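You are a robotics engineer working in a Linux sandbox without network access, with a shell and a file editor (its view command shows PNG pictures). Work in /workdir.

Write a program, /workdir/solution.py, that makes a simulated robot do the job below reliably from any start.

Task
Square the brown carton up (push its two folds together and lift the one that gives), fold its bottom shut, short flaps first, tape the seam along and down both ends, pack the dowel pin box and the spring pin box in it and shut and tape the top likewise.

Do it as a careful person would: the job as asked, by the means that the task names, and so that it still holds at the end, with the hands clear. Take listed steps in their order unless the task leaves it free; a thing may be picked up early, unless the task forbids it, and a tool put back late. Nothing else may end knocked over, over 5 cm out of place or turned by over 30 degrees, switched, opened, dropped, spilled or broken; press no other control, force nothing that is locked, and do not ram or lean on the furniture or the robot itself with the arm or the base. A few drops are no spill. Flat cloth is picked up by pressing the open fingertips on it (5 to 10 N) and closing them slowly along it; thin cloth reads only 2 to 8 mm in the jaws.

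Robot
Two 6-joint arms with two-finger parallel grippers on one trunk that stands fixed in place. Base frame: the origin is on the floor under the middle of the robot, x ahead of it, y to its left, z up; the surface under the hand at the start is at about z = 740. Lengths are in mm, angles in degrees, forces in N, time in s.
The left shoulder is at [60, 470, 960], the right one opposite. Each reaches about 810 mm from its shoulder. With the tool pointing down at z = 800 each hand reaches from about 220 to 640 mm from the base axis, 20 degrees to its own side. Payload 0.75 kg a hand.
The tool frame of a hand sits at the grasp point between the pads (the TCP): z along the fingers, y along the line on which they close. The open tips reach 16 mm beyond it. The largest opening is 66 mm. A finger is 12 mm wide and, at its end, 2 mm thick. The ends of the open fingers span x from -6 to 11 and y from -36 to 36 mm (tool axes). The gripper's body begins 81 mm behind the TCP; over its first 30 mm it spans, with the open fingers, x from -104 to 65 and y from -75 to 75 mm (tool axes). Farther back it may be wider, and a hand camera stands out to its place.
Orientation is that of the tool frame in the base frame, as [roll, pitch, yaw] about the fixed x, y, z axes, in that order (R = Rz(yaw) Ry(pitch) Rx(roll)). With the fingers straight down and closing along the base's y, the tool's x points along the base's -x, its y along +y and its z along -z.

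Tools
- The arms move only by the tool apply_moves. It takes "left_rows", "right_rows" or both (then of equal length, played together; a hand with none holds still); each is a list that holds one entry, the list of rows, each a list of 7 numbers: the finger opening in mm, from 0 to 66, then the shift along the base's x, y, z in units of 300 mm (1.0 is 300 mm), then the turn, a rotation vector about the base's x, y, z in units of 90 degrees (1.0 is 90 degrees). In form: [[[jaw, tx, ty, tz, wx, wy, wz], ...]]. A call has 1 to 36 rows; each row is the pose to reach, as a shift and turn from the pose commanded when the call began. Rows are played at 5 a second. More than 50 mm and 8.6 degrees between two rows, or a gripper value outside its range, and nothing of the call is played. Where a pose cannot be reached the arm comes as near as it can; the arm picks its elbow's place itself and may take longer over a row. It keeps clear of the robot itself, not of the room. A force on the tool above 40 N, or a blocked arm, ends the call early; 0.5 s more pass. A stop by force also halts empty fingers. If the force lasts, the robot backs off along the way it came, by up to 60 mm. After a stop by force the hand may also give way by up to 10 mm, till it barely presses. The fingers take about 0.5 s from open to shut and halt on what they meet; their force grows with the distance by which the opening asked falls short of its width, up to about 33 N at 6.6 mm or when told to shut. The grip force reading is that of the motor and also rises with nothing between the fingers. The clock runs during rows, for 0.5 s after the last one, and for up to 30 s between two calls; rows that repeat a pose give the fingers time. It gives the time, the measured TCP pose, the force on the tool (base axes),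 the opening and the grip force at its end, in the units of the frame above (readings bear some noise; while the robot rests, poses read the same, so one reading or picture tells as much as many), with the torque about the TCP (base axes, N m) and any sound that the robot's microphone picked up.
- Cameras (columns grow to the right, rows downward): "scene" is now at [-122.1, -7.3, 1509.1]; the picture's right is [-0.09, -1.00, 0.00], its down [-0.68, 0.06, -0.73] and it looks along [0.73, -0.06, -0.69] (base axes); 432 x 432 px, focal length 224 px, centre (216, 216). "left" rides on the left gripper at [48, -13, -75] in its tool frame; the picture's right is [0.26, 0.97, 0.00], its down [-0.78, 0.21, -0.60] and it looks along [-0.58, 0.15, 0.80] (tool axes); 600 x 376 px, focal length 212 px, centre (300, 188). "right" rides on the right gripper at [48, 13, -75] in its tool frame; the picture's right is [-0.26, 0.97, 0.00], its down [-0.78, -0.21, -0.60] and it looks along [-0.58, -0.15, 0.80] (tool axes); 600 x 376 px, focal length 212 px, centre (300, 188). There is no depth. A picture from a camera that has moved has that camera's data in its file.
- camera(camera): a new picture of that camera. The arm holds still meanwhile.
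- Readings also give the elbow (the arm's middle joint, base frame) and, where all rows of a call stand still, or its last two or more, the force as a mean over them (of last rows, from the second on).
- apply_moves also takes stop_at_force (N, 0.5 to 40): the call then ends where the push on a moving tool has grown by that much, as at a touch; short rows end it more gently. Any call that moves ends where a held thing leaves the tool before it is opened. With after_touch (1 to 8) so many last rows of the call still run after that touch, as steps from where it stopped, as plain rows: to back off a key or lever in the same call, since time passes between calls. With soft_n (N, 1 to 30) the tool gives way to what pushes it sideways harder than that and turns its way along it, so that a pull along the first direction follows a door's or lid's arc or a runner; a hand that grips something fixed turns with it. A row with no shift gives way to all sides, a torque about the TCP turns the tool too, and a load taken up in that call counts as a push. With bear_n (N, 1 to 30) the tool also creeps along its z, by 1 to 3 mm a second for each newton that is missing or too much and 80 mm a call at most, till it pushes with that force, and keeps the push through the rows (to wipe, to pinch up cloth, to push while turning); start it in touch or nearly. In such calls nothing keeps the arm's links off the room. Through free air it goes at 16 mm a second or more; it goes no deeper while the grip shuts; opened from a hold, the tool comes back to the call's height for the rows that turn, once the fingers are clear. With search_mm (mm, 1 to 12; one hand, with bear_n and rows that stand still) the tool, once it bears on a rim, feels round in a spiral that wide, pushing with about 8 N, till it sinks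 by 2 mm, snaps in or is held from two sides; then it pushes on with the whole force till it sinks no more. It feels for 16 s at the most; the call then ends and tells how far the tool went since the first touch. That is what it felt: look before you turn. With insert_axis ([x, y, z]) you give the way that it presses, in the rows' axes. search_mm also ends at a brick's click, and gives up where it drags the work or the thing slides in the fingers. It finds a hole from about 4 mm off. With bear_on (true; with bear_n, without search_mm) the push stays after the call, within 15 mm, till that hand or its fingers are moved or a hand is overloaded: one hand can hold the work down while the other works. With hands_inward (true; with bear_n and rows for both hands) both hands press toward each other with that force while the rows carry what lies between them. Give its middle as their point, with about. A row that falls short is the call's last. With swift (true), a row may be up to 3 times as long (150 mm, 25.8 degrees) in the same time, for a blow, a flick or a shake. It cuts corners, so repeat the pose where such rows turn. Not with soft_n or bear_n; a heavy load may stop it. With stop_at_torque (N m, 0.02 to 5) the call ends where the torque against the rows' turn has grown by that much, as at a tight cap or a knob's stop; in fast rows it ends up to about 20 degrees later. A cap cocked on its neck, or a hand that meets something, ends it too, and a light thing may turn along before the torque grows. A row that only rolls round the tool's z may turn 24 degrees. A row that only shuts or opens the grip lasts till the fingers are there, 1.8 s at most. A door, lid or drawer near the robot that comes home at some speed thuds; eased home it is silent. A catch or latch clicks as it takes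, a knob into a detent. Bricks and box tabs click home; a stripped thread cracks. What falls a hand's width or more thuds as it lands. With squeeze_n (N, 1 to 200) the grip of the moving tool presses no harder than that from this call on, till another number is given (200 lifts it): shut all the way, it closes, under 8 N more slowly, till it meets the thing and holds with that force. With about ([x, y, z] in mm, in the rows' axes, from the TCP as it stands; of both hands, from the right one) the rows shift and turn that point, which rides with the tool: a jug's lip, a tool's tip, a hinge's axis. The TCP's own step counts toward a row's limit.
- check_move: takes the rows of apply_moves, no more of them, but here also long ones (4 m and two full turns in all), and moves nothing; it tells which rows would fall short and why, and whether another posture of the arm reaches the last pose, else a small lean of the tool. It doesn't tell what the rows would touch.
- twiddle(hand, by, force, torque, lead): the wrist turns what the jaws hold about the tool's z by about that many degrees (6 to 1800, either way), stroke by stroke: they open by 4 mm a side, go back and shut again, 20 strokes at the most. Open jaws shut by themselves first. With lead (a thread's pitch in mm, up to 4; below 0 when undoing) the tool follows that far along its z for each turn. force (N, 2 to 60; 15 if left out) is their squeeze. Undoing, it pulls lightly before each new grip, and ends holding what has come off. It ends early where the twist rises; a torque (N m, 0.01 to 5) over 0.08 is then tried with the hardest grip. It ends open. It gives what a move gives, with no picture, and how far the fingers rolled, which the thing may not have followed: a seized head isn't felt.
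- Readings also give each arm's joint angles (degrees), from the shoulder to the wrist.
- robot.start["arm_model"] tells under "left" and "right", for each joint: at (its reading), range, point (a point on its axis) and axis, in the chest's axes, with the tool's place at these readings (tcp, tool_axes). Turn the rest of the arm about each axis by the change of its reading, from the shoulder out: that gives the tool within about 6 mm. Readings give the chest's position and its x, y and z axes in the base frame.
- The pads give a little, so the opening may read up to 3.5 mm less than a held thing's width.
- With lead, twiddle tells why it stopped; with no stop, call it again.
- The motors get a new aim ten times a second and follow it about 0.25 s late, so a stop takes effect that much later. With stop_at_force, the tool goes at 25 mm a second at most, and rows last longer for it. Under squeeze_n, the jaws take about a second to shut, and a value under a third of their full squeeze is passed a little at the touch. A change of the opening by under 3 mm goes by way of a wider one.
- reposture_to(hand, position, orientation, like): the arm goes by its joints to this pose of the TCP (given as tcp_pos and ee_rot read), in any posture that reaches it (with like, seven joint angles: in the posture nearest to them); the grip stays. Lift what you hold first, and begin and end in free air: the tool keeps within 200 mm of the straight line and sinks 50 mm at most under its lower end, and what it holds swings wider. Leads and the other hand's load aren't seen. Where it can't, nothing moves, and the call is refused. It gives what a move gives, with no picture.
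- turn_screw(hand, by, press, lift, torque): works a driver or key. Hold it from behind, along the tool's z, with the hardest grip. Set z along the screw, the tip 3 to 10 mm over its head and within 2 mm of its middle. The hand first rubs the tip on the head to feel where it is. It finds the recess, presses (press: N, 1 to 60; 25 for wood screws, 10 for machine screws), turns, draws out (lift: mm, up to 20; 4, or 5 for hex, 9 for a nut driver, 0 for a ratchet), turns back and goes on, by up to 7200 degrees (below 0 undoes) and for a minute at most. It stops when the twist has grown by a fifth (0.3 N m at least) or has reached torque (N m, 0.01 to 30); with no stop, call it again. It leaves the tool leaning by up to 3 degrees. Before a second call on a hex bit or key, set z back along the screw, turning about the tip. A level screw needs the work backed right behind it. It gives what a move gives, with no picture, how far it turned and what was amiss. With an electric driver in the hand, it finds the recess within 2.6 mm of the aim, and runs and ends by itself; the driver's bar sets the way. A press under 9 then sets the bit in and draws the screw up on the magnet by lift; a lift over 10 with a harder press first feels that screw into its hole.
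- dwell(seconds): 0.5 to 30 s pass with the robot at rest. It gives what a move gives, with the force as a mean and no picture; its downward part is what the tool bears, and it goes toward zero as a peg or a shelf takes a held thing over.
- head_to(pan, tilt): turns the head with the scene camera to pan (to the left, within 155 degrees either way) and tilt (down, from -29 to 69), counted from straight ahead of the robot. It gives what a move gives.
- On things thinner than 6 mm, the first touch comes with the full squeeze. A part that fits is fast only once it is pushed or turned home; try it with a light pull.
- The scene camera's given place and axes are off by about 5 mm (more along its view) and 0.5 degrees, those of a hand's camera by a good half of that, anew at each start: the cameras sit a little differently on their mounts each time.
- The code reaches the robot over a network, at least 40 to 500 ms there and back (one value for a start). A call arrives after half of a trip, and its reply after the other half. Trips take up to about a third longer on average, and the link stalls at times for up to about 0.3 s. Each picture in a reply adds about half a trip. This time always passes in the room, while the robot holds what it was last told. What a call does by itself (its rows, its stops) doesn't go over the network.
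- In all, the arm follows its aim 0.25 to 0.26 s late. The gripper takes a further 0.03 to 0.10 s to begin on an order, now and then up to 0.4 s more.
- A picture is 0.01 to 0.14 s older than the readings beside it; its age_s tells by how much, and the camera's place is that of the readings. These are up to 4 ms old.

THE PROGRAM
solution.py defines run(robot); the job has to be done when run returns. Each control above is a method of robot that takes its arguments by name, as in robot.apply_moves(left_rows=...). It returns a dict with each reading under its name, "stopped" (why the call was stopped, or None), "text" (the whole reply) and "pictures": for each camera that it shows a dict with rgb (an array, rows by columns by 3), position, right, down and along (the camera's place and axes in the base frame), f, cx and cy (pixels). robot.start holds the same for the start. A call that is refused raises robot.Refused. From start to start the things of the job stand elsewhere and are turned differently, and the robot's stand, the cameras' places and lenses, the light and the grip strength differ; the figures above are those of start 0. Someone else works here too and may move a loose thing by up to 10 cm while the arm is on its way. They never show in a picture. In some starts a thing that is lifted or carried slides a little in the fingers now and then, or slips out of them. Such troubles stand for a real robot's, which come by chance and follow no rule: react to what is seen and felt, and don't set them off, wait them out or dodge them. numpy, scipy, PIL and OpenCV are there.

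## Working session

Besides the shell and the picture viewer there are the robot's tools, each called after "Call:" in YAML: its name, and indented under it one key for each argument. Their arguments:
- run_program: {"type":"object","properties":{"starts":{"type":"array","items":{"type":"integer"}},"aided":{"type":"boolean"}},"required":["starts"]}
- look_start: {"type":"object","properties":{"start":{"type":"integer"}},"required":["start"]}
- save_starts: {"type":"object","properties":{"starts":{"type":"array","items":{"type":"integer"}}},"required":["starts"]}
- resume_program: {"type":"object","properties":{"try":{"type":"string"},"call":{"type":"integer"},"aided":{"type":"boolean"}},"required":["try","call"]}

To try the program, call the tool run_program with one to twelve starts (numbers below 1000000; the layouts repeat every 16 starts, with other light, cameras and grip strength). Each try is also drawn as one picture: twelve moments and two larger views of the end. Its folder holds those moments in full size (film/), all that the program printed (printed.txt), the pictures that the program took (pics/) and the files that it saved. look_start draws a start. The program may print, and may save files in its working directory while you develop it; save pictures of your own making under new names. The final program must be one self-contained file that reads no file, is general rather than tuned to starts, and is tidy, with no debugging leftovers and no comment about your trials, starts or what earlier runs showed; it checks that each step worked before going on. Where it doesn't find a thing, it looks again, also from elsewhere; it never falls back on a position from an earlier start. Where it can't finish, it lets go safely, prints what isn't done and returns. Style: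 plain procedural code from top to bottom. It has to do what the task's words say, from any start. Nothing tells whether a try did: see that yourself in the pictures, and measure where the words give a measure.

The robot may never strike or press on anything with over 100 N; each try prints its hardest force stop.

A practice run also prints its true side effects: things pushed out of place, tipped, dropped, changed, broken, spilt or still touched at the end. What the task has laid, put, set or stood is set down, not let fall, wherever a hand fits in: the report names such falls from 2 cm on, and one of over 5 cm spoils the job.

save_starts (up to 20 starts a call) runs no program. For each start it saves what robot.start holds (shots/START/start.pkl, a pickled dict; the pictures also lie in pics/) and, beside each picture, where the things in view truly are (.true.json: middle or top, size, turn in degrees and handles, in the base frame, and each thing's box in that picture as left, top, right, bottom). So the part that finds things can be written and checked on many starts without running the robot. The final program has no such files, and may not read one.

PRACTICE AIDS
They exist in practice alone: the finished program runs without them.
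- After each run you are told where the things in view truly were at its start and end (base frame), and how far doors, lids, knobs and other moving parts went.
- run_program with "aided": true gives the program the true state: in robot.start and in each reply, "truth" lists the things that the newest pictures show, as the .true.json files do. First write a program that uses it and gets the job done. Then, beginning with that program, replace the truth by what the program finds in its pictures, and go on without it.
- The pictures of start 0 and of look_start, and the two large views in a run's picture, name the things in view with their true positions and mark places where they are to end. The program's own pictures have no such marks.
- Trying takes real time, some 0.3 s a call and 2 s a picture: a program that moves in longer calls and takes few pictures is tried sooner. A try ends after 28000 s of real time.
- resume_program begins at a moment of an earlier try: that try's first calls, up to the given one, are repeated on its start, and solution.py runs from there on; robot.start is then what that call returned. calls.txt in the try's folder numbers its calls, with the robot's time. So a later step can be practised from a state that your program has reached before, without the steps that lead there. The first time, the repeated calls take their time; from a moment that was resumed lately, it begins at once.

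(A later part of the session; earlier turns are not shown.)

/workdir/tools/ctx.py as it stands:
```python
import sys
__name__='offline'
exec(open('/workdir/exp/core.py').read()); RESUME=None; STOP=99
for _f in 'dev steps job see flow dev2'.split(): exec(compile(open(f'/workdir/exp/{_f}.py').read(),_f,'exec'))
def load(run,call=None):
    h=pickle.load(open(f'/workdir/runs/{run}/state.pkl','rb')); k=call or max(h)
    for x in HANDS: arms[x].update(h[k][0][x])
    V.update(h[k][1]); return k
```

```bash
cd /workdir; cat exp/flow.py; cat exp/head.py
```

```text
# ---------------------------------------------------------------- keeping track of things

OUTLOOKS = {"pan": 5, "tilt": 52}, {"pan": -12, "tilt": 57}, {"pan": 22, "tilt": 46}
COLOURS = {"dowel pin box": "blue", "spring pin box": "yellow"}
UNFOLDED, AJAR, SHUT = np.zeros(4), vec(90, 48, 90, 48), np.full(4, 90.0)
GUN_ASIDE = vec(455, 159, TABLE + 29), np.eye(3)

known = {"up": 0, "bottom shut": False, "folds": UNFOLDED, "walls": (2,), "courses": (70, 110), "slots": {}, "doubts": []}
places = {}


def search(find):
    """What find makes of the scene camera's picture, or else of those with the head turned elsewhere."""
    found = find(look())
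    for outlook in OUTLOOKS[1:]:
        if found is None:
            call("head_to", **outlook)
            found = find(look())
            call("head_to", **OUTLOOKS[0])
    return found


def layout(case):
    """Whether the carton lies, and whether the end that is down or far is shut."""
    return case["up"] == 0, case["up"] > 0 or (case["up"] == 0 and case["bottom shut"])


def fit_as(view, **changes):
    case = {**known, **changes}
    return fit_carton(view, *layout(case), case["folds"], case["walls"], case["courses"])


def see_carton(**changes):
    """Find the carton, expecting it as it was but for these changes; its pose."""
    def find(view):
        known.setdefault("view", view)
        for courses in (known["courses"], (0, 45, 90, 135)):
            guess, _, wrong = fit_as(view, courses=courses)
            print('   fit',I(guess) if guess is not None else None,f'{wrong:.2f}',vs_truth(guess)) #d
            if wrong < 0.22:
                return guess
        return None

    known.update(changes)
    known.pop("view", None)
    guess = search(find)
    if guess is None:
        raise Trouble("the carton was not found")
    facets = carton_facets(guess, *layout(known))
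    known.update(pose=stance(*guess[:3], known["up"]), courses=(guess[2],), wall=guess[3], seen_folds=guess[4:],
                 corners=np.concatenate([facets[:, 0], facets.sum(1), facets[:, :2].sum(1), facets[:, ::2].sum(1)]))
    return known["pose"]


def check_unmoved():
    """Trouble if card shows next to the carton where the last look at it showed none."""
    before, outline = known["view"], outline_of(known["view"], known["corners"])
    bare = cv2.erode((tan_of(before) < -0.3).astype(np.uint8), np.ones((3, 3))) * cv2.dilate(outline, np.ones((61, 61)))
    news = cv2.erode((tan_of(look()) > 0.5) * bare, np.ones((2, 2))).sum()
    if news>10: print('   news',news) #d
    if news > 110:
        raise Trouble("the carton has been moved")


def closer_look(hand, find, expected, period):
    """A thing's pose as the hand's camera sees it from just above; Trouble if it has been moved."""
    seen = find(look(hand), expected) or raised(expected, -3)
    print('   closer',I(seen[0]-expected[0]),round(wrap(course_of(seen)-course_of(expected),period)),I(FIT)) #d
    if (apart(seen, expected, period) > (30, 20)).any():
        raise Trouble("what the hand came for has been moved")
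    return vec(*seen[0][:2], np.clip(seen[0][2], expected[0][2] - 7, expected[0][2] + 3)), seen[1]


def obstacles():
    corners = (known["corners"] - known["pose"][0]) @ known["pose"][1]
    return [(known["pose"], corners.min(0), corners.max(0)), ((0 * Z, np.eye(3)), (-400, -700, 0), (178, 700, 838)),
            ((0 * Z, np.eye(3)), (0, -900, 0), (900, 900, TABLE))]


def within_grasp(gun):
    if any((apart(gun, place) < (40, 28)).all() for place in (gun_rest(), places["gun's home"])):
        return True
    grip = handle_pose(within_roll(gun, lambda g: [handle_pose(g, 20)]), 20)
    return abs(course_of(gun)) < 40 and room("left", [grip, raised(grip, 130)]) > 0 and clearance(grip, HAND_SHAPE, obstacles()) > 5


def right_fallen_gun():
    """Find the gun however it lies, look at it from above too, and lay it down where it belongs."""
    gun = search(lambda view: find_fallen_gun([view]))
    if gun is None:
        raise Trouble("the tape gun was not found")
    scene, along = look(), heading(course_of(gun))
    above = [reachable("left", fingertips(placed(gun, 90 * X) * [1, 1, 0] + 1000 * Z, -Z, side * along)) for side in (1, -1)]
    jaws(66, wait=0)
    come_over({"left": max(above, key=lambda pose: room("left", [pose]))})
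    print('   fallen',I(gun[0]),I(100*gun[1][2]),I(FIT),gtruth()) #d
    gun = find_fallen_gun([scene, look("left")], gun) or gun
    print('   fallen',I(gun[0]),I(100*gun[1][2]),I(FIT),round(course_of(gun))) #d
    park("left")
    relay_gun(gun, gun_rest(), obstacles())


def see_gun(tries=3):
    """Find the gun on the table. It belongs where it was first seen, or where someone else has put it since."""
    last = places.get("gun")
    gun = search(lambda view: find_gun(view, last))
    if "gun's home" in places and not last and not (gun and within_grasp(gun)):
        if not tries:
            raise Trouble("the tape gun does not lie as it should")
        right_fallen_gun()
        return see_gun(tries - 1)
    if gun is None:
        raise Trouble("the tape gun was not found")
    if "gun's home" not in places or (last and apart(gun, last)[0] > 25):
        places["gun's home"] = gun
    places["gun"] = gun
    print('   gun',I(gun[0]),round(course_of(gun)),gun_vs_truth(gun)) #d
    return gun


def see_held_gun(expected):
    hold = search(lambda view: find_held_gun(view, expected))
    if hold is None:
        raise Trouble("the tape gun does not hang right in the hand")
    print('   hold',I(hold[0]),I(np.degrees(rotvec(hold[1]@GUN_HOLD[1].T))),'true',hang_true(),I(FIT)) #d
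    return hold


def box_finder(name):
    """A search for a box that leaves the carton and the roll of tape out of account."""
    def find(view, near, within=160):
        carton, middle = known["pose"], known["corners"].mean(0)
        others = [middle + 1.08 * (known["corners"] - middle), placed(places["gun"], ROLL)]
        box = find_box(view, COLOURS[name], near, 1 - np.maximum(*[outline_of(view, points) for points in others]), within)
        beside = box and (np.abs((box[0] - carton[0]) @ rz(course_of(carton)))[:2] > (115, 85)).any()
        return box if beside else None

    return find


def see_box(name, closely=False):
    """Find a box on the table, with the hands' cameras if asked to or if the carton hides it; None if no camera shows it."""
    find, last = box_finder(name), places.get(name)
    box, ahead = None if closely else find(look(), last), np.clip(last[0][0] - 80, 420, 480) if last else 480
    for hand in HANDS[::-1] if last and last[0][1] < 0 else HANDS:
        if box is None:
            jaws(**{hand: 66}, wait=0)
            come_over({hand: fingertips(vec(ahead, 150 * SIDE[hand], 1000), X * sin(15) - Z * cos(15), Y)})
            box = find(look(hand), last)
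            park(hand)
    box = box or search(lambda view: find(view, last, np.inf))
    if box:
        places[name] = vec(*box[0][:2], BOX_TOP), box[1]
    print('   box',name[:3],box and I(box[0]),box_vs_truth(name,box)) #d
    return box and places[name]


def seam_taped():
    """Whether tape shows along the seam, where glare does not hide it, and down both ends."""
    pose = known["pose"]
    t = pose[1][:, 0]
    left, top = np.cross(Z, t), pose[0] + TOP * Z
    stations = np.arange(-90, 91, 15)
    seam = top + stations[:, None] * t
    deeper, brighter = tape_contrast(known["view"], seam, left)
    bare = (deeper < 0.12) & (sample(known["view"]["rgb"][..., 1], project(known["view"], seam)) < 200)
    gaps = bare[stations > 10].any() or (bare & (brighter < 0.03)).sum() > 3
    near = tape_contrast(known["view"], top - 104 * t - np.arange(20, 45, 6)[:, None] * Z, left)[0].mean()
    outlook = fingertips(top + 138 * t + 24 * left, -0.8 * t - 0.25 * left - 0.55 * Z, Z - 0.7 * t)
    jaws(66, wait=0)
    come_over({"left": outlook})
    move(outlook)
    far = tape_contrast(look("left"), top + 104 * t - np.arange(24, 45, 4)[:, None] * Z, left)[0].min()
    park("left")
    print('   tape',I(100*deeper),I(100*brighter[:7]),'gaps',int(gaps),f'near {near:.2f} far {far:.2f}') #d
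    return not gaps and near > (0.03 if state["near end ripped"] else 0.1) and far > 0.25


# ---------------------------------------------------------------- the steps of the job

def let_go():
    """Stop pushing, open the fingers on whatever they hold, and take the hands away."""
    for hand in HANDS:
        arms[hand].update(push=0 * Z, trim=0 * Z, load=NO_LOAD)
        opening = reading(hand, "opening")
        jaws(**{hand: min(opening + 12, 66) if opening > arms[hand]["jaw"] + 1 else arms[hand]["jaw"]}, may_stop=True, squeeze_n=200)
        p, R = felt(hand)
        if p[2] < 1000:
            move(**{hand: reachable(hand, (p + 20 * Z - 25 * R[:, 2], R), arms[hand]["q"][4] < 0)}, step=10, may_stop=True)
    park()


def gun_rest():
    """Where the gun lies between its uses: at home, unless the carton needs that place."""
    return places["gun's home"] if places["gun's home"][0][1] > 150 else GUN_ASIDE


def use_gun(gun, then, work=None):
    """Take the gun, do some work with it, and lay it down again whatever happens."""
    try:
        take_gun(gun)
        if work:
            work()
    finally:
        if arms["left"]["load"] is not NO_LOAD:
            places.pop("gun", None)
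            if holds("left", 22, 6):
                move(hover("left", goal_of("left"), height=1080), step=15, may_stop=True)
                repose("left", arms["left"]["q"])
                put_gun(then)
    see_gun()


def bring(place, within):
    """Slew the standing carton to a place unless it is there within so many mm and degrees."""
    aim = place
    for firmness in (1, 1.15, 1.4, 1.7):
        if (apart(known["pose"], place) < within).all():
            return
        slew(known["pose"], aim, firmness)
        see_carton(courses=(course_of(known["pose"]), course_of(aim)))
        aim = aim[0], rz(np.clip(course_of(place) - course_of(known["pose"]), -8, 8)) @ place[1]


def work_place(up):
    return stance(333, -35, 91, up)


def lay_flat_ready():
    """Slide the flat carton to where both hands have room beside its folds."""
    y = min(gun_rest()[0][1] - 180, 50) - 170
    box_sides = [placed(places[name], BOX_OUTLINE)[:, 0].min() for name in COLOURS if name in places and abs(places[name][0][1] - y) < 220]
    spot = flat_pose(max(300, min([475] + box_sides) - 130), y, 90)
    for _ in range(3):
        tube = known["pose"]
        flat = flat_pose(*(tube[0] - 70 * (1 - cos(known["wall"])) * tube[1][:, 0])[:2], course_of(tube))
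        if (apart(flat, spot) < (22, 8)).all():
            break
        slide_flat(flat, spot)
        see_carton(courses=(course_of(tube), 90))
    if (apart(flat, spot) > (45, 15)).any():
        raise Trouble("the flat carton did not slide to its place")


def note_boxes():
    view = look()
    for name in COLOURS:
        box = box_finder(name)(view, places.get(name))
        if box:
            places[name] = box
        print('   box',name[:3],box and I(box[0]),box_vs_truth(name,box)) #d


def get_ready(attempt):
    see_gun()
    note_boxes()
    lay_flat_ready()
    calibrate(known["pose"])
    for name in ("gun", "gun's home"):
        del places[name]
    see_carton()
    see_gun()
    note_boxes()


def clear_gun_away(attempt):
    if gun_rest() is GUN_ASIDE:
        use_gun(see_gun(), GUN_ASIDE)


def square_carton(attempt):
    known["walls"] = (4, 35, 85) if attempt else (2,)
    if known["wall"] < 50:
        lay_flat_ready()
    if known["wall"] < 78:
        tube, wall = known["pose"], known["wall"]
        known["walls"] = 4, 35, 85
        square_up(tube, wall, (3.1, 2.5, 3.9)[attempt % 3])
        see_carton()
    if known["wall"] < 78:
        raise Trouble("the carton did not stay square")
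    known["walls"] = (90,)


def turn_over(motion, end, folds):
    """Give the carton a quarter turn, and see whether it looks more as it should now or as it did before."""
    up, proof = int(round(end[1][2, 2])), 0.97
    after = {"up": up, "folds": folds, "courses": (course_of(end),)}
    try:
        motion(known["pose"], end)
    except Trouble as trouble:
        print(f"While turning the carton over: {trouble}")
        let_go()
        proof = 1.035
    view = look()
    print('   turned',round(fit_as(view, **after)[1]/fit_as(view)[1],2)) #d
    if fit_as(view, **after)[1] < proof * fit_as(view)[1]:
        raise Trouble("the carton did not turn over")
    see_carton(**after)


def stand_on_top(attempt):
    turn_over(stand_up, stance(340, -45, 88, -1), UNFOLDED)


def lay_on_side(attempt):
    bring(stance(345, -45, 88, -1), (25, 10))
    turn_over(lay_down, stance(365, -45, 90, 0), UNFOLDED)


def stand_on_bottom(attempt):
    turn_over(stand_up, stance(326, -30, 87, 1), UNFOLDED)


def bend_flaps(motion, flaps, folds, least, most, attempt):
    """Do a motion on two of the flaps, and see that they stay within these angles; a second time it has to do."""
    bring(work_place(known["up"]), (42, 11))
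    motion(known["pose"])
    expected = known["folds"].copy()
    expected[flaps] = folds
    see_carton(folds=expected)
    seen = known["seen_folds"][flaps]
    if not attempt and ((seen < least) | (seen > most)).any():
        raise Trouble("a flap did not stay where it was bent")


def shut_short_flaps(attempt):
    bend_flaps(fold_short_flaps, [0, 2], 90, 55, 180, attempt)


def shut_long_flaps(attempt):
    bend_flaps(lambda pose: fold_long_flaps(pose, known["up"] > 0), [1, 3], 48, 22, 180, attempt)


def open_short_flaps(attempt):
    bend_flaps(spread_short_flaps, [0, 2], -20, -90, 10, attempt)


def open_long_flaps(attempt):
    bend_flaps(spread_long_flaps, [1, 3], (-65, -20), -120, (-50, 0), attempt)


def tape(attempt):
    if not attempt:
        known["strips"] = 0
    if "gun" not in places:
        see_gun()
    place = taping_place(known["up"])
    bring(place, (11, 4) if attempt else (17, 6))
    gun = see_gun()
    hold_flaps(known["pose"])
    use_gun(gun, gun_rest(), lambda: tape_seam(known["pose"]))
    see_carton(folds=SHUT)
    if known["seen_folds"][1::2].min() < 60:
        known["folds"] = AJAR
        raise Trouble("the tape does not hold the flaps")
    known["bottom shut"] = True
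    known["strips"] += 1
    if (state["strip torn"] and known["strips"] == 1) or not seam_taped():
        if known["strips"] < 3:
            raise Trouble("the tape is not all there")
        known["doubts"].append("a seam is held by tape, but tape was not seen all along it")


def choose_box(closely):
    """The box that is best fetched next, and the plan for it."""
    boxes = {name: see_box(name, closely) or places.get(name) for name in COLOURS if name not in known["slots"]}
    if not any(boxes.values()):
        raise Trouble("a box was not found")
    fixed = gun_blocks(places["gun"]) + open_carton_blocks(known["pose"])
    plans = {name: plan_fetch(box, fixed + [box_block(b) for b in boxes.values() if b and b is not box]) for name, box in boxes.items() if box}
    name = max(plans, key=lambda n: plans[n][0])
    if len(plans[name]) == 1:
        raise Trouble(f"the {name} is out of reach")
    print('   plan',name[:3],plans[name][1],I(plans[name][2][:2]),round(plans[name][4])) #d
    return name, *plans[name][1:4]


def pack_box(attempt):
    bring(work_place(1), (42, 11))
    closely = attempt in (1, 2, 4)
    name, hand, spot, back = choose_box(closely)
    for _ in range(3):
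        if np.linalg.norm((spot - places[name][0])[:2]) > 1:
            rake(hand, places[name], spot, box_finder(name))
            places[name] = spot, places[name][1]
            check_unmoved()
            name, hand, spot, back = choose_box(closely)
    slot = -sum(known["slots"].values()) or SIDE[hand]
    grip = take_box(hand, places.pop(name), back, box_finder(name))
    try:
        check_unmoved()
        stow_box(hand, grip, known["pose"], slot, 28 if known["slots"] else 24)
    except Trouble:
        if holds(hand, *BOX_WIDTHS) and arms[hand]["load"] is not NO_LOAD:
            put_box_back(hand, grip)
        raise
    pose = see_carton()
    inside = find_packed_box(known["view"], pose, (vec(*pose[0][:2], BOX_TOP + 10) + 26 * slot * pose[1][:, 0], rz(course_of(pose) + 90)))
    print('   in',inside and I((inside[0]-pose[0])@pose[1]),boxes_in()) #d
    if inside is None and see_box(name):
        raise Trouble(f"the {name} is not in the carton")
    known["slots"][name] = slot


def put_gun_home(attempt):
    gun, home = see_gun(), places["gun's home"]
    if (apart(gun, home) > (30, 26)).any():
        if gun_rest() is GUN_ASIDE:
            bring(stance(345, -95, 88, 1), (30, 12))
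        use_gun(gun, home)


STEPS = (("getting ready", get_ready), ("clearing the work place", clear_gun_away), ("squaring the carton up", square_carton),
         ("standing it bottom up", stand_on_top), ("folding the bottom's short flaps", shut_short_flaps),
         ("folding the bottom's long flaps", shut_long_flaps), ("taping the bottom", tape), ("laying the carton down", lay_on_side),
         ("standing it upright", stand_on_bottom), ("spreading the short flaps", open_short_flaps),
         ("spreading the long flaps", open_long_flaps), ("packing the first box", pack_box), ("packing the second box", pack_box),
         ("folding the top's short flaps", shut_short_flaps), ("folding the top's long flaps", shut_long_flaps),
         ("taping the top", tape), ("putting the tape gun back", put_gun_home))


def persist(name, step, tries=5):
    """Do a step; after trouble, let go, look again and do it anew. False if it could not be done."""
    for attempt in range(tries):
        try:
            if attempt or "view" not in known:
                let_go()
                see_carton()
            step(attempt)
            return True
        except (Trouble, state["robot"].Refused) as trouble:
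            print(f"Trouble while {name}: {trouble}")
            where() #d
    return False


def run(robot):
    state.update(robot=robot, reading=robot.start)
    for hand in HANDS:
        adopt(hand)
        arms[hand]["jaw"] = 66
    begin(robot) #d
    call("head_to", **OUTLOOKS[0])
    for k, (name, step) in enumerate(STEPS):
        if not stage(k,name): continue #d
        if not persist(name, step):
            print("Not done: " + ", ".join(name for name, _ in STEPS[k:]))
            with suppress(Trouble, robot.Refused):
                let_go()
            return
    print("Not sure: " + "; ".join(known["doubts"]) if known["doubts"] else "The carton is packed, shut and taped.")
"""Square a flat carton up, shut and tape its bottom, pack two boxes in it, and shut and tape its top.

Lengths are in mm and angles in degrees, in the base frame. A pose is a position and a matrix of axes.
The file goes from the arms' motion over the hands' work and the pictures to the steps of the job, which run() does in order.
"""
```

```bash
cd /workdir; grep -n "== 1[4-6]" runs/105_start305/log.txt; sed -n '/== 16/,$p' runs/105_start305/log.txt | cut -c1-220 | head -70; sed -n '725,732p' runs/105_start305/calls.txt | cut -c1-600
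```

```text
150:== 14 folding the top's long flaps @575
152:== 15 taping the top @599
212:== 16 putting the tape gun back @721
== 16 putting the tape gun back @721
   gun (452,166,769) -3 e(-6,3,1)
   right hand out of reach, approached as far as the arm can: row 6 (row 6: the arm would meet the robot's body; 
Trouble while putting the tape gun back: a pose was out of reach
    at put_gun_home:2178 bring:1988 slew:811 carry:778 move:277 play:385 call 729
   fit (314,12,44,92,88,92,82,93) 0.02 | e(-6,2,0) z792 th87 bt=90 ft=90 lt=91
   gun (452,165,769) -3 e(-6,2,1)
   right hand out of reach, approached as far as the arm can: row 6 (row 6: the arm would meet the robot's body; 
Trouble while putting the tape gun back: a pose was out of reach
    at put_gun_home:2178 bring:1988 slew:811 carry:778 move:277 play:385 call 745
   fit (314,12,44,92,90,91,83,94) 0.02 | e(-6,2,0) z792 th87 bt=90 ft=90 lt=91
   gun (451,167,769) -3 e(-7,4,1)
   right hand out of reach, approached as far as the arm can: row 6 (row 6: the arm would meet the robot's body; 
Trouble while putting the tape gun back: a pose was out of reach
    at put_gun_home:2178 bring:1988 slew:811 carry:778 move:277 play:385 call 761
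   fit (313,11,44,92,91,85,91,93) 0.02 | e(-7,2,0) z792 th87 bt=90 ft=90 lt=91
   gun (452,166,769) -3 e(-6,3,1)
   right hand out of reach, approached as far as the arm can: row 6 (row 6: the arm would meet the robot's body; 
Trouble while putting the tape gun back: a pose was out of reach
    at put_gun_home:2178 bring:1988 slew:811 carry:778 move:277 play:385 call 777
   fit (314,12,44,93,89,87,90,95) 0.02 | e(-6,2,0) z792 th87 bt=90 ft=90 lt=91
   gun (452,167,769) -3 e(-6,4,1)
   right hand out of reach, approached as far as the arm can: row 6 (row 6: the arm would meet the robot's body; 
Trouble while putting the tape gun back: a pose was out of reach
    at put_gun_home:2178 bring:1988 slew:811 carry:778 move:277 play:385 call 793
Not done: putting the tape gun back
725 1400.8 s reposture_to
726 1403.2 s reposture_to
727 1406.6 s apply_moves
728 1406.9 s camera
729 1409.0 s apply_moves
730 1410.6 s apply_moves
731 1412.4 s apply_moves
732 1413.9 s apply_moves
```

```bash
cd /workdir; grep -n -B12 -A6 "Trouble while" runs/105_start299/log.txt | cut -c1-200 | head -90; echo ------; grep -n -B8 -A3 "Trouble while" runs/105_start307/log.txt | cut -c1-220 | head -40
```

```text
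97-    [0 F25 g216 th87 w(0,0,0)] [3 F12 g215 th87 w(-3,0,0)] [6 F21 g212 th87 w(1,-2,0)] [9 F25 g217 th87 w(2,-3,0)] [12 F23 g220 th87 w(3,-3,-1)] [15 F21 g222 th87 w(4,-3,-1)] [16 F22 g222 th87 w(2,
98-   turned 1.07
99-   fit (368,-46,89,92,0,0,0,0) 0.04 | e(-1,0,0) z813 th87 fb=90
100-== 8 standing it upright @369
101-[384] end: R (394,-36,917) d(-6,3,16) F(-9,-11,6) o2.2
102-      C(313,-36,799) a(5,100,0) c(10,0,100) th87 bb=90 fb=90 ft=2 lb=91
103-   turned 1.25
104-   fit (296,-32,88,92,2,18,-1,-13) 0.04 | e(-15,3,1) z792 th87 
105-== 9 spreading the short flaps @392
106-   fit (298,-29,87,90,-17,16,-16,-11) 0.04 | e(-13,2,0) z792 th87 lt=-20 rt=-17
107-== 10 spreading the long flaps @407
108-   left hand out of reach, approached as far as the arm can: row 23 (row 23: the arm would meet the robot's body;
109:Trouble while spreading the long flaps: a pose was out of reach
110-    at open_long_flaps:2108 bend_flaps:2086 spread_long_flaps:959 move:277 play:385 call 416
111-   fit (345,-44,96,92,-19,-50,-14,-1) 0.04 | e(-1,-1,0) z792 th87 bt=-50 lt=-20 rt=-17
112-[433] spread: L (212,-56,852) d(-14,-5,10) F(-1,-4,9) R (446,-36,911) d(-8,6,17) F(-9,-6,6)
113-      C(348,-43,792) a(-11,99,0) c(0,0,100) th87 bb=90 bt=-102 fb=90 ft=-31 lb=90 lt=-20 rb=92 rt=-17
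114-   fit (353,-46,97,91,-21,-58,-12,-19) 0.02 | e(-2,-3,1) z792 th87 bt=-59 ft=-15 lt=-20 rt=-17
115-== 11 packing the first box @439
--
141-[549] 5: L (342,-78,788) d(-10,-8,9) F(13,-27,-8) o44.8
142-[550] -2: L (342,-78,786) d(-10,-8,13) F(2,-6,4) o44.8
143-   fit (352,-35,97,91,-19,-59,-14,-18) 0.09 | e(-2,-1,1) z792 th87 lt=-19 rt=-17
144-   in (-35,-3,-11) ['(25,8)763.0', '(-36,4)764.0']
145-== 13 folding the top's short flaps @556
146-   [574] STOP stopped in row 2 (left hand): the held thing left the tool; the commanded pose is now the 
147-   [575] STOP stopped in row 2 (right hand): the held thing left the tool; the commanded pose is now the
148-[576] pinch: L (341,60,833) d(-6,-6,9) F(1,-2,0) R (370,-130,832) d(-2,4,7) F(-2,-1,0) o12.2
149-      C(356,-32,792) a(-11,99,0) c(0,0,100) th87 bt=-59 ft=-15 lb=90 lt=159 rb=90 rt=160
150-   fit (344,-35,97,92,90,-50,92,-32) 0.02 | e(-12,-3,1) z792 th87 bt=-59 ft=-15 lt=92 rt=93
151-== 14 folding the top's long flaps @583
152-   fit (353,41,134,93,90,48,93,-14) 0.00 | e(-3,0,0) z792 th87 bt=45 ft=-13 lt=92 rt=93
153:Trouble while folding the top's long flaps: a flap did not stay where it was bent
154-    at shut_long_flaps:2100 call 607
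155-   fit (353,41,135,92,89,47,94,-13) 0.00 | e(-3,0,0) z792 th87 bt=45 ft=-13 lt=92 rt=93
156-    [0 F15 g219 th87 w(0,0,-1)] [3 F2 g219 th87 w(0,0,-2)] [6 F13 g219 th87 w(0,0,-2)] [9 F12 g220 th87 w(0,0,-2)] [12 F15 g219 th87 w(0,0,-2)] (1,2,-4)
157-   fit (332,-33,89,93,94,52,91,-13) 0.00 | e(-2,0,-1) z792 th87 bt=44 ft=-13 lt=92 rt=92
158-   fit (316,-35,89,92,90,52,89,53) 0.01 | e(0,-1,1) z792 th87 bt=48 ft=50 lt=92 rt=92
159-== 15 taping the top @663
------
83-[296] (102, -12, 3)b(-15,4,2) felt(120,-3,-21) true(117,-6,-22) al7 gz(-9,0)
84-   ~rip
85-[297] (102, -42, 3)b(-13,4,-3) felt(118,-3,-46) true(117,-8,-45) al6 gz(-9,0)
86-   ~snap
87-[299] (114, -44, 78)b(-12,7,-7) felt(129,-6,-44) true(129,-11,-36) al80 gz(-2,-2)
88-[300] (100, 110, 60, 200)b(0,1,0) felt(103,200,103) true(105,194,109) al61 gz(-2,-1)
89-   gun (326,428,769) 7 e(4,5,2)
90-   fit (307,3,46,87,86,87,81,31) 0.02 | e(3,2,0) z861 th87 bb=90 fb=90 lb=91 rb=95
91:Trouble while taping the bottom: the tape does not hold the flaps
92-    at  call 318
93-   fit (306,2,46,87,87,77,88,31) 0.02 | e(2,1,1) z861 th87 bb=90 fb=90 lb=91 rb=95
94-   gun (326,429,769) 7 e(4,6,2)
```

```bash
cd /workdir; cat exp/see.py | sed -n 1,215p
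```

```text
# ---------------------------------------------------------------- pictures

PLATE = np.array([[[173, -700, 835], [0, 1400, 0], [-500, 0, 0]]], float)
TABLE_SPOTS = np.array([[x, y, TABLE] for x in range(290, 660, 20) for y in range(-420, 300, 20)], float)


def view_of(picture, camera="scene"):
    """A picture with its camera's geometry, and with its colours measured against those of the grey table."""
    eye, axes = vec(*picture["position"]), np.array([picture[k] for k in ("right", "down", "along")], float).T
    centre = vec(picture["cx"], picture["cy"]) - 0.5
    if camera == "scene":
        centre += state["picture shift"]
    else:
        (p, R), (p_read, R_read) = felt(camera), pose_of(camera)
        eye, axes = p + R @ R_read.T @ (eye - p_read), R @ R_read.T @ axes
    lens = np.array([[picture["f"], 0, centre[0]], [0, picture["f"], centre[1]], [0, 0, 1]])
    view = {"eye": eye, "matrix": lens @ np.linalg.inv(axes), "f": picture["f"], "rgb": picture["rgb"].astype(np.float32),
            "close": camera != "scene"}
    smooth = cv2.GaussianBlur(view["rgb"], (0, 0), 0.5) + 6
    spots = project(view, TABLE_SPOTS[in_picture(view, TABLE_SPOTS)])
    colours = np.log(np.r_[np.column_stack([sample(smooth[..., k], spots) for k in range(3)]), [smooth.mean((0, 1))]] + 1e-3)
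    tints = np.hypot(*np.diff(colours).T)
    greys = colours[tints <= max(0.25, tints.min())]
    view["tint"] = smooth / np.exp(np.median(greys - greys[:, 1:2], 0) + np.median(greys[:, 1])).astype(np.float32)
    view["red"], view["yellow"] = -np.diff(np.log(view["tint"])).transpose(2, 0, 1)
    view["light"] = np.log(view["rgb"].mean(2) + 10)
    return view


def look(camera="scene"):
    return view_of(call("camera", camera=camera)["pictures"][camera], camera)


def project(view, points):
    seen = (points - view["eye"]) @ view["matrix"].T
    return seen[..., :2] / np.maximum(seen[..., 2:], 1)


def in_picture(view, points):
    pixels = project(view, points)
    ahead = (points - view["eye"]) @ view["matrix"][2] > 1
    return ahead & (pixels > 0).all(-1) & (pixels < view["rgb"].shape[1::-1]).all(-1)


def rays_of(view, pixels):
    return np.concatenate([pixels, np.ones_like(pixels[..., :1])], -1) @ np.linalg.inv(view["matrix"]).T


def at_height(view, pixels, height):
    rays = rays_of(view, pixels)
    return view["eye"] + rays * (view["eye"][2] - height) / np.maximum(-rays[..., 2:], 1e-3)


def all_pixels(view):
    return np.indices(view["rgb"].shape[:2])[::-1].transpose(1, 2, 0).astype(float)


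def sample(image, pixels):
    return map_coordinates(image, [pixels[..., 1], pixels[..., 0]], order=1)


def mesh(pixels, margin, spacing):
    """A slanting grid of places in a picture that covers these ones."""
    slant = rz(14)[:2, :2]
    low, high = (pixels @ slant).min(0) - margin, (pixels @ slant).max(0) + margin
    return np.stack(np.meshgrid(*[np.arange(a, b, spacing) for a, b in zip(low, high)]), -1) @ slant.T


def cover(view, pixels, points, softness=1):
    """How much of each place in the picture lies within the convex outline of these points."""
    hull = cv2.convexHull(project(view, points).astype(np.float32))[:, 0]
    edges = np.roll(hull, -1, 0) - hull
    normals = edges[:, ::-1] * [1, -1] / (np.hypot(*edges.T)[:, None] + 1e-6)
    return np.clip(0.5 - (pixels @ normals.T - (hull * normals).sum(1)).max(-1) / softness, 0, 1)


def placed(pose, points):
    return pose[0] + points @ pose[1].T


def evidence(strength, least, most, blur=0.15):
    """From -1 to 1, whether a colour is there; at its borders the level is half its strength."""
    level = np.clip(cv2.dilate(strength, np.ones((5, 5))) / 2, least, most)
    return np.clip((strength - level) / blur, -1, 1)


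def blobs(view, mask, height, low, high):
    """The middles of a mask's patches that lie between two corners of the table, the largest first."""
    places = at_height(view, all_pixels(view), height)
    mask = mask & (places[..., :2] > low).all(-1) & (places[..., :2] < high).all(-1)
    count, labels = cv2.connectedComponents(mask.astype(np.uint8))
    sizes = np.bincount(labels[mask], minlength=count)
    return [places[labels == k].mean(0) for k in np.argsort(-sizes)[:4] if sizes[k] > 8]


def climb(worth, start, spread, rounds=14, crowd=32):
    """The parameters of the highest worth near a start, found by a shrinking crowd of guesses."""
    random = np.random.default_rng(0)
    mean, spread = np.array(start, float), np.array(spread, float)
    shape, weights = np.eye(len(mean)), np.log(crowd // 4 + 1) - np.log(np.arange(1, crowd // 4 + 1))
    weights /= weights.sum()
    for _ in range(rounds):
        moves = random.standard_normal((crowd // 2, len(mean))) @ np.linalg.cholesky(shape).T
        moves = np.r_[moves, -moves]
        best = moves[np.argsort([-worth(mean + spread * m) for m in moves])[:len(weights)]]
        mean = mean + spread * (weights @ best)
        shape = 0.55 * shape + 0.45 * (best.T * weights) @ best
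    return mean


def scan(worth, guess, index, values):
    return max((np.r_[guess[:index], value, guess[index + 1:]] for value in values), key=worth)


# ---------------------------------------------------------------- finding the carton

def carton_facets(guess, lying, sealed):
    """Walls and flaps, each as a corner and two edges.

    A guess holds x, y, course, the angle between the walls, and how far the flaps of the end that is up (or toward
    the robot) are folded in: the left, near, right and far one, as they stand at a course of 90 degrees."""
    a, wall = heading(guess[2]), max(guess[3], 2)
    c = np.cross(Z, a) if lying else Z
    centre = vec(*guess[:2], TABLE + 3.5 + 70 * sin(wall) if lying else HEIGHTS[1 if sealed else -1])
    slant = heading(wall)
    facets = []
    for fold, (middle, along, half, high) in zip(guess[4:], ((100 * X, slant, 70, SHORT_HINGE), (70 * slant, -X, 100, HALF_HIGH),
                                                             (-100 * X, -slant, 70, SHORT_HINGE), (-70 * slant, X, 100, HALF_HIGH))):
        out = vec(along[1], -along[0], 0)
        corner, edge = middle + 3 * out - (half + 3) * along, (2 * half + 6) * along
        facets += [(corner - high * Z, edge, 2 * high * Z),
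                   (corner + high * Z + 2 * along, edge - 4 * along, FLAP * (cos(fold) * Z - sin(fold) * out)),
                   (corner - high * Z, edge, -FLAP * (out if sealed else Z))]
    return np.array(facets) @ np.array([a, np.cross(c, a), c]) + [centre, 0 * X, 0 * X]


def facet_seen(view, rays, facets):
    """For each ray (a column), the number from 1 of the nearest facet that it meets, or 0."""
    spans = (facets - [view["eye"], 0 * X, 0 * X]).transpose(0, 2, 1) + 1e-6 * np.eye(3)
    near, s, t = (np.linalg.inv(spans).transpose(1, 0, 2).reshape(-1, 3).astype(np.float32) @ rays).reshape(3, len(facets), -1)
    near *= (np.minimum(s, t) >= 0) & (np.maximum(s, t) <= near)
    return np.concatenate([np.full_like(near[:1], 1e-9), near]).argmax(0)


def tan_of(view):
    """The evidence of brown card, which pales in glare; the stronger colours of tape roll and box count for neither side."""
    warm = view["red"] + view["yellow"]
    glare = np.clip((view["rgb"][..., 1] - 195) / 55, 0, 1)
    tan = evidence(np.maximum(warm, np.minimum(warm * (1 + 2.5 * glare), 0.5)), 0.17, 0.36)
    tan = np.maximum(tan, np.minimum(4 * glare - 1.5, 0.5))
    return tan * np.clip((1.45 - warm) / 0.3, 0, 1) * (view["red"] < 0.7)


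def carton_measure(view, shape, guess, margin, spacing, shading, edging):
    """A measure of how well a shape's outline, its edges and the shading of its faces match the picture near a guess."""
    facets = shape(guess)
    pixels = mesh(project(view, np.r_[facets[:, 0], facets.sum(1), facets[:, :2].sum(1), facets[:, ::2].sum(1)]), margin, spacing)
    rays = rays_of(view, pixels).reshape(-1, 3).T.astype(np.float32)
    tan, light = sample(tan_of(view), pixels), sample(view["light"], pixels)
    slope = cv2.GaussianBlur(cv2.dilate(np.hypot(*np.gradient(view["light"])), np.ones((3, 3), np.uint8)), (0, 0), 1)
    contrasts = [np.abs(np.diff(light, axis=k)) / np.delete(sample(slope, pixels) + 0.06, 0, k) - 0.15 * spacing for k in (0, 1)]
    weight = np.maximum(tan, 0).ravel()
    shade = weight * (light.ravel() - np.average(light.ravel(), weights=weight + 1e-6))

    def measure(trial):
        seen = facet_seen(view, rays, np.r_[shape(trial), PLATE]) % 13
        grid = seen.reshape(tan.shape)
        faces = (np.bincount(seen, shade) ** 2 / (np.bincount(seen, weight) + 5))[1:].sum()
        edges = edging and sum(c[np.diff(grid, axis=k) != 0].sum() for k, c in enumerate(contrasts))
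        return (tan[grid > 0].sum() + shading * faces) * spacing ** 2 + edging * edges

    return measure


def misfit(view, facets):
    """The share of a shape's outline in which the picture disagrees: no card inside it, or card next to it."""
    inside = facet_seen(view, rays_of(view, all_pixels(view)).reshape(-1, 3).T.astype(np.float32), np.r_[facets, PLATE]) % 13 > 0
    inside = inside.reshape(view["light"].shape).astype(np.uint8)
    core, near, wide = cv2.erode(inside, np.ones((3, 3))), cv2.dilate(inside, np.ones((5, 5))), cv2.dilate(inside, np.ones((19, 19)))
    tan = tan_of(view)
    return ((tan[core > 0] < -0.5).sum() + (tan[wide > near] > 0.3).sum()) / (inside.sum() + 1)


def fit_carton(view, lying, sealed, folds, walls, courses):
    """The guess that fits the picture best, with flaps, walls and course likely near these angles; its worth and misfit."""
    def shape(trial):
        return carton_facets(trial, lying, sealed)

    def worth_near(guess, *how):
        measure = carton_measure(view, shape, guess, *how)
        return lambda trial: (measure(trial) - 25 * np.log1p(((trial[4:] - folds) / 14) ** 2).sum()
                              - (len(walls) == 1) * ((trial[3] - walls[0]) / 2) ** 2
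                              - 0.5 * max(np.abs(wrap(trial[2] - np.array(courses), 180)).min() - 25, 0) ** 2)

    card = cv2.morphologyEx((tan_of(view) > 0.2).astype(np.uint8), cv2.MORPH_OPEN, np.ones((5, 5)))
    middles = blobs(view, card > 0, TABLE + 50, (120, -450), (720, 480))
    if not middles:
        return None, -np.inf, 1
    free = np.r_[1, 1, 1, max(walls) > 2, [not lying] * 4]
    starts = [np.r_[middles[0][:2], course, wall, folds] for course in courses for wall in walls]
    rough = worth_near(starts[0], 24, 3, 3, 0)
    guess = max((climb(rough, start, free * (20, 20, 12, 4 * len(walls), 1, 1, 1, 1), 7, 20) for start in starts), key=rough)
    guess = climb(worth_near(guess, 10, 1.8, 3, 0), guess, free * (8, 8, 4, 4, 12, 12, 12, 12), 12)
    fine = worth_near(guess, 7, 1, 1, 2)
    rivals = [guess]
    for step in () if lying else range(-24, 25, 6):
        rival = guess + step * np.r_[unit(guess[:2] - view["eye"][:2]), np.zeros(6)]
        for index in (7, 5, 4, 6):
            rival = scan(fine, rival, index, np.arange(-75, 125, 7) if step == 0 else rival[index] + np.arange(-42, 43, 7))
        rivals.append(rival)
    rivals = sorted(rivals, key=fine)[-2:]
    guess = max((climb(fine, rival, free * (3, 2, 1.2, 1.5, 5, 5, 5, 5), 12) for rival in rivals), key=fine)
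    guess[2:4] = wrap(guess[2] - 65, 180) + 65, max(guess[3], 2)
    return guess, worth_near(guess, 12, 1, 1, 2)(guess), misfit(view, shape(guess))
```

```bash
cd /workdir; cat exp/dev.py exp/dev2.py | cut -c1-220; cat tools/vlib.py | cut -c1-200; ls tools; ls runs/105_start307/pics | grep -E "31[0-9]" | head
```

```text
import pickle, os, copy
np.set_printoptions(precision=1, suppress=True, linewidth=200)
class S: pass
_LOG=open('log.txt','w') if __name__!='offline' else None
if _LOG:
    def print(*a): _LOG.write(' '.join(str(x) for x in a)+'\n'); _LOG.flush()
V={}
def I(v): return '('+','.join(str(int(round(x))) for x in v)+')'
def upd(r):
    if 'truth' in r:
        new={t['name'].replace('brown carton ',''):t for t in r['truth']}; anyc=any('carton' in t['name'] for t in new.values())
        S.truth={**{k:t for k,t in S.truth.items() if not(anyc and 'carton' in t['name'])},**new}
def mark(): S.hist[S.call]=copy.deepcopy((arms,V,{k:v for k,v in state.items() if k not in('robot','reading')}))
_call=call; _play=play
def call(name,**a):
    r=_call(name,**a); S.call+=1; upd(r); mark()
    S.reads[S.call]=dict({k:v for k,v in r.items() if k not in('pictures','truth','text')},truth=S.truth)
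    odd=[f'{k}: {v}' for k,v in r.items() if not k.startswith(('left_','right_','left joints','right joints','chest','head','time','truth','pictures','text','stop','taken'))]
    if odd: print('   '+' '.join(o[:110] for o in odd if 'stops so far' not in o).replace('heard: ','~'))
    if name=='camera':
        c=a['camera']; P=r['pictures'][c]; tag=getattr(S,'tag',None) or __import__('sys')._getframe(2).f_code.co_name; S.tag=None
        S.rec.append(dict(tag=tag,cam=c,pic=P,call=S.call,truth=S.truth,zero={h:arms[h]['zero'] for h in HANDS},load=arms['left']['load'],shift=state['picture shift'],last={k:v for k,v in state['reading'].items() if k no
    if r.get('stopped'): print(f'   [{S.call}] STOP',r['stopped'][:90])
    return r
def play(*a,**k):
    ok=_play(*a,**k); mark(); return ok
def pic(c,tag=None):
    S.tag=tag; return look(c)
def st(tag='',hands=HANDS):
    s=f"[{S.call}] {tag}:"
    for h in hands:
        p,R=pose_of(h); o=float(reading(h,'opening'))
        s+=f" {h[0].upper()} {I(p)} d{I(p-goal_of(h)[0])} F{I(reading(h,'force'))}"+(f" o{o}" if abs(o-arms[h]['jaw'])>1 else '')
    print(s)
def cart():
    T=S.truth; th=[T[n]['now'] if n!='back wall' else 180-T[n]['now'] for n in('left wall','right wall','back wall') if n in T]
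    th=np.mean(th) if th else 90; d=vec(-cos(th),sin(th),0); n=vec(sin(th),cos(th),0)
    L0,R0=vec(100,0,0),vec(-100,0,0)
    W={'front':vec(0,-1.75,0),'right':R0+70*d-1.75*n,'left':L0+70*d+1.75*n,'back':140*d+vec(0,1.75,0)}
    P={'right':R0,'back':R0+140*d,'left':L0+140*d}; M=[];O=[]
    for w,c in W.items():
        k='brown carton' if w=='front' else w+' wall'
        if k in T:
            M.append(c);O.append(T[k]['centre'])
            if w in P: M.append(P[w]);O.append(T[k]['pivot'])
        for e,s in(('top',1),('bottom',-1)):
            k=f'{w} {e} flap'
            if k in T: M.append(c+Z*s*(50.5 if w in('front','back') else 46.5));O.append(T[k]['pivot'])
    if len(M)<3 or np.linalg.matrix_rank(np.array(M)-np.mean(M,0),tol=1)<2:
        t=T['brown carton']; a=heading(t['yaw']+180); p=vec(*t['centre']); print('     (front wall only)',t)
        up=0 if p[2]<760 else 1 if p[2]<830 else -1
        c=up*Z if up else np.cross(a,Z); R=np.column_stack([a,np.cross(c,a),c]); return p+71.75*R[:,1]*(1 if up==0 else V.get('fs',1)),R,th
    M=np.array(M);O=np.array(O,float)
    R=Rotation.align_vectors(O-O.mean(0),M-M.mean(0))[0].as_matrix()
    return O.mean(0)+R@(70*d-M.mean(0)),R,th
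def cs(tag=''):
    try: p,R,th=cart()
    except Exception: print('     no carton'); return
    fl=' '.join(''.join(w[0] for w in n.split()[:2])+f"={t['now']:.0f}" for n,t in sorted(S.truth.items()) if 'flap' in n and abs(t['now'])>1.5)
    print(f'     {tag} C{I(p)} a{I(100*R[:,0])} c{I(100*R[:,2])} th{th:.0f} {fl}')
def tr(*names):
    print('      ',' '.join(f"{n[-7:]}:"+I(t.get('centre',t.get('top')))+''.join(f" {k}{t[k]:.0f}" for k in('yaw','tilt') if k in t) for n,t in S.truth.items() if n in names))
def run(robot):
    S.hist={}; S.reads={}; S.call=0; S.rec=[]; S.truth={}
    state['robot']=robot; state['reading']=robot.start; upd(robot.start)
    if RESUME:
        S.call=RESUME[1]; f=f'/workdir/{RESUME[0]}/state.pkl'
        if os.path.exists(f): S.hist=pickle.load(open(f,'rb'))
    saved=S.hist.get(S.call)
    if 'left_tcp_pos' not in robot.start: call('dwell',seconds=0.5)
    if saved and len(saved)>=2:
        if len(saved)>2: state.update(saved[2])
        for h in HANDS: arms[h].update(saved[0][h])
        V.update(saved[1])
    else:
        for h in HANDS:
            adopt(h); arms[h]['jaw']=float(np.clip(reading(h,'opening'),0,66))
    try: main()
    except Exception:
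        import traceback; print('EXC',' | '.join(f'{f.name}:{f.line[:60]}' for f in traceback.extract_tb(__import__('sys').exc_info()[2])[-3:]),traceback.format_exc().splitlines()[-1])
    finally:
        mark(); pickle.dump(S.rec,open('rec.pkl','wb')); pickle.dump(S.hist,open('state.pkl','wb')); pickle.dump(S.reads,open('reads.pkl','wb'))
FIT=[0,0]

def gtruth():
    g=S.truth.get('red tape gun'); return g and f" C{I(g['centre'])} H{I(g['handles'][0])} y{g['yaw']:.0f} t{g['tilt']}" or ''
def stage(k,name):
    if V.get('stage',0)>k or k>STOP: return False
    V['stage']=k; mark(); print(f'== {k} {name} @{S.call}'); return True
def safe(f):
    def g(*a,**k):
        try: return f(*a,**k)
        except Exception as e: return ''
    return g
def where():
    import traceback; print('    at',' '.join(f'{f.name}:{f.lineno}' for f in traceback.extract_tb(__import__('sys').exc_info()[2])[1:-1]),'call',S.call)
@safe
def vs_truth(g):
    p,R,th=cart(); a=R[:,0]; fl=' '.join(''.join(w[0] for w in n.split()[:2])+f"={t['now']:.0f}" for n,t in sorted(S.truth.items()) if 'flap' in n and abs(t['now'])>1.5 and (t['pivot'][2]>p[2]+20))
    return f'| e{I([*(g[:2]-p[:2]),wrap(g[2]-bearing(a),180)])} z{p[2]:.0f} th{th:.0f} {fl}'
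@safe
def gun_vs_truth(g):
    t=true_gun(); return 'e'+I([*(g[0]-t[0])[:2],wrap(course_of(g)-course_of(t))])
@safe
def box_vs_truth(n,b):
    t=true_box(n.split()[0]); return 'e'+I([*(b[0]-t[0])[:2],wrap(course_of(b)-course_of(t),180)]) if b else 'true'+I(t[0])
@safe
def boxes_in():
    c=true_stance(); return [I((true_box(n)[0]-c[0])@c[1][:,:2])+str(S.truth[n+' pin box']['centre'][2]) for n in('dowel','spring')]
hang_true=safe(hang_true); gs=safe(gs); dbg_carry=safe(dbg_carry)
_look=look
def look(camera='scene'):
    S.tag=getattr(S,'tag',None) or __import__('sys')._getframe(1).f_code.co_name
    if S.tag=='search': S.tag=__import__('sys')._getframe(2).f_code.co_name
    v=_look(camera); S.rec[-1]['stage']=V.get('stage')
    if S.truth and S.rec[-1]['tag'] not in('check_unmoved','calibrate'): call('dwell',seconds=.5); S.rec[-1]['truth']=S.truth
    return v
def mark(): S.hist[S.call]=copy.deepcopy((arms,V,{k:v for k,v in state.items() if k not in('robot','reading')},{k:v for k,v in known.items() if k!='view'},places))
def begin(robot):
    upd(robot.start)
    if RESUME:
        S.call=RESUME[1]; S.hist=pickle.load(open(f'/workdir/{RESUME[0]}/state.pkl','rb')); saved=copy.deepcopy(S.hist[S.call])
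        for h in HANDS: arms[h].update(saved[0][h]); arms[h]['load']=arms[h]['load'] if arms[h]['load'][0] else NO_LOAD
        V.update(saved[1]); state.update(saved[2]); known.update(saved[3]); places.update(saved[4])
_run=run
def run(robot):
    S.hist={}; S.reads={}; S.call=0; S.rec=[]; S.truth={}
    if 'left_tcp_pos' not in robot.start: robot.start=robot.dwell(seconds=.5)
    try: _run(robot)
    except Exception:
        import traceback; print('EXC',' | '.join(f'{f.name}:{f.line[:60]}' for f in traceback.extract_tb(__import__('sys').exc_info()[2])[-3:]),traceback.format_exc().splitlines()[-1])
    finally:
        mark(); pickle.dump(S.rec,open('rec.pkl','wb')); pickle.dump(S.hist,open('state.pkl','wb')); pickle.dump(S.reads,open('reads.pkl','wb'))
import os
os.environ['OMP_NUM_THREADS']=os.environ['OPENBLAS_NUM_THREADS']='1'
exec(open('/workdir/tools/ctx.py').read()); carton_shape=lambda *a:carton_facets(*a)
import time,collections,glob
def recs(*pats):
    global print
    out=[]; p=print; print=lambda *a:None
    for pat in pats:
      for d in sorted(glob.glob(f'/workdir/runs/{pat}*')):
        if not os.path.exists(d+'/rec.pkl'): continue
        for k,r in enumerate(pickle.load(open(d+'/rec.pkl','rb'))):
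            S.truth=r['truth']; r.update(run=os.path.basename(d),k=k)
            try: r['cart']=cart()
            except Exception: r['cart']=None
            out.append(r)
    print=p; return out
def enter(e):
    state['reading']=e['last']; state['picture shift']=e.get('shift',np.zeros(2)); S.truth=e['truth']
    for h in HANDS: arms[h]['zero']=e.get('zero',{}).get(h,np.zeros(6))
    arms['left']['load']=e.get('load',GUN_LOAD if e['tag']=='wait' else (0,np.zeros(3)))
    return view_of(e['pic'],e['cam'])
def true_guess(e):
    p,R,th=e['cart']; lying=abs(R[2,2])<.5; T=e['truth']
    a=R[:,0]*np.sign(R[0,0]+R[1,0]); course=bearing(a)
    c=np.cross(Z,heading(course)) if lying else Z; A=np.column_stack([heading(course),np.cross(c,heading(course)),c])
    d=A.T@R@vec(-cos(th),sin(th),0); d*=np.sign(d[1]); wall=th if lying else bearing(d)
    folds=np.full(4,np.nan); other=[]
    for n,t in T.items():
        if 'flap' in n:
            l=A.T@(vec(*t['pivot'])-p)
            if l[2]>0:
                short=n.split()[0] in('left','right'); folds[(0 if l[0]>0 else 2) if short else (1 if l[1]>0 else 3)]=t['now']
            else: other.append(t['now'])
    sealed=e['tag']=='lying' or (not lying and p[2]<830)
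    return np.r_[p[:2],course,wall,folds],lying,sealed
def draw(view,facets,scale=5,img=None,colour=(0,255,255),box=None):
    im=view['rgb'][:,:,::-1].astype(np.uint8) if img is None else img
    pts=project(view,np.r_[facets[:,0],facets.sum(1)]); c=((pts.min(0)+pts.max(0))/2).astype(int); w,h=box or (48,40)
    x0,y0=max(c[0]-w,0),max(c[1]-h,0); im=cv2.resize(im[y0:y0+2*h,x0:x0+2*w],None,fx=scale,fy=scale,interpolation=cv2.INTER_CUBIC)
    yy,xx=np.mgrid[:im.shape[0],:im.shape[1]]; px=np.stack([(xx+.5)/scale-.5+x0,(yy+.5)/scale-.5+y0],-1).reshape(-1,2)
    L=facet_seen(view,rays_of(view,px).T.astype(np.float32),np.r_[facets,PLATE]).reshape(im.shape[:2])
    E=np.zeros(L.shape,bool); E[1:]|=L[1:]!=L[:-1]; E[:,1:]|=L[:,1:]!=L[:,:-1]; E&=((xx+yy)//2%2==0)
    im[E]=colour; return im
def hulls(view,solids,scale=5,box=(40,30),centre=None,img=None):
    im=view['rgb'][:,:,::-1].astype(np.uint8) if img is None else np.repeat(np.clip(128+127*img,0,255).astype(np.uint8)[...,None],3,2)
    if box:
        pts=project(view,np.concatenate(solids)); c=(((pts.min(0)+pts.max(0))/2) if centre is None else centre).astype(int); x0,y0=max(c[0]-box[0],0),max(c[1]-box[1],0); im=im[y0:y0+2*box[1],x0:x0+2*b
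    else: x0=y0=0
    im=cv2.resize(im,None,fx=scale,fy=scale,interpolation=cv2.INTER_CUBIC if scale>1 else cv2.INTER_AREA)
    for s in solids: cv2.polylines(im,[cv2.convexHull((((project(view,s)-[x0,y0]+.5)*scale-.5)*4).clip(-2e4,2e4).astype(np.int32))],True,(0,255,0),1,cv2.LINE_AA,2)
    return im
def sheet(ims,cols,labels=None,out='/workdir/view/a.png'):
    import sys; sys.path.insert(0,'/workdir/tools'); from mont import mont; mont(ims,cols,1,out,labels)
__name__='__main__'
a1.py
a2.py
a3.py
b.sh
cl.py
clampdump.py
ctx.py
dry.py
ed.py
ends.py
far.py
final.sh
force.py
g.py
handshape.py
lag.py
lag2.py
lag3.py
lag4.py
lag5.py
lat.py
lat.sh
lat2.py
lat3.py
layouts.py
legs.py
mont.py
moved.py
off.py
p.sh
plot.py
q.sh
rd.py
rect.py
roll.py
s.sh
s2.sh
s3.sh
sl.py
sq.py
sq2.py
stiff.py
t1.py
t2.py
t3.py
t4.py
t5.py
t6.py
t7.py
tp.py
ts.py
u.py
u2.py
v1.py
v10.py
v11.py
v12.py
v2.py
v3.py
v4.py
v5.py
v6.py
v7.py
v7b.py
v8.py
v9.py
vc.py
vdata.py
vlib.py
w1.py
w10.py
w11.py
w12.py
w2.py
w3.py
w4.py
w5.py
w6.py
w7.py
w8.py
w9.py
zoom.py
```

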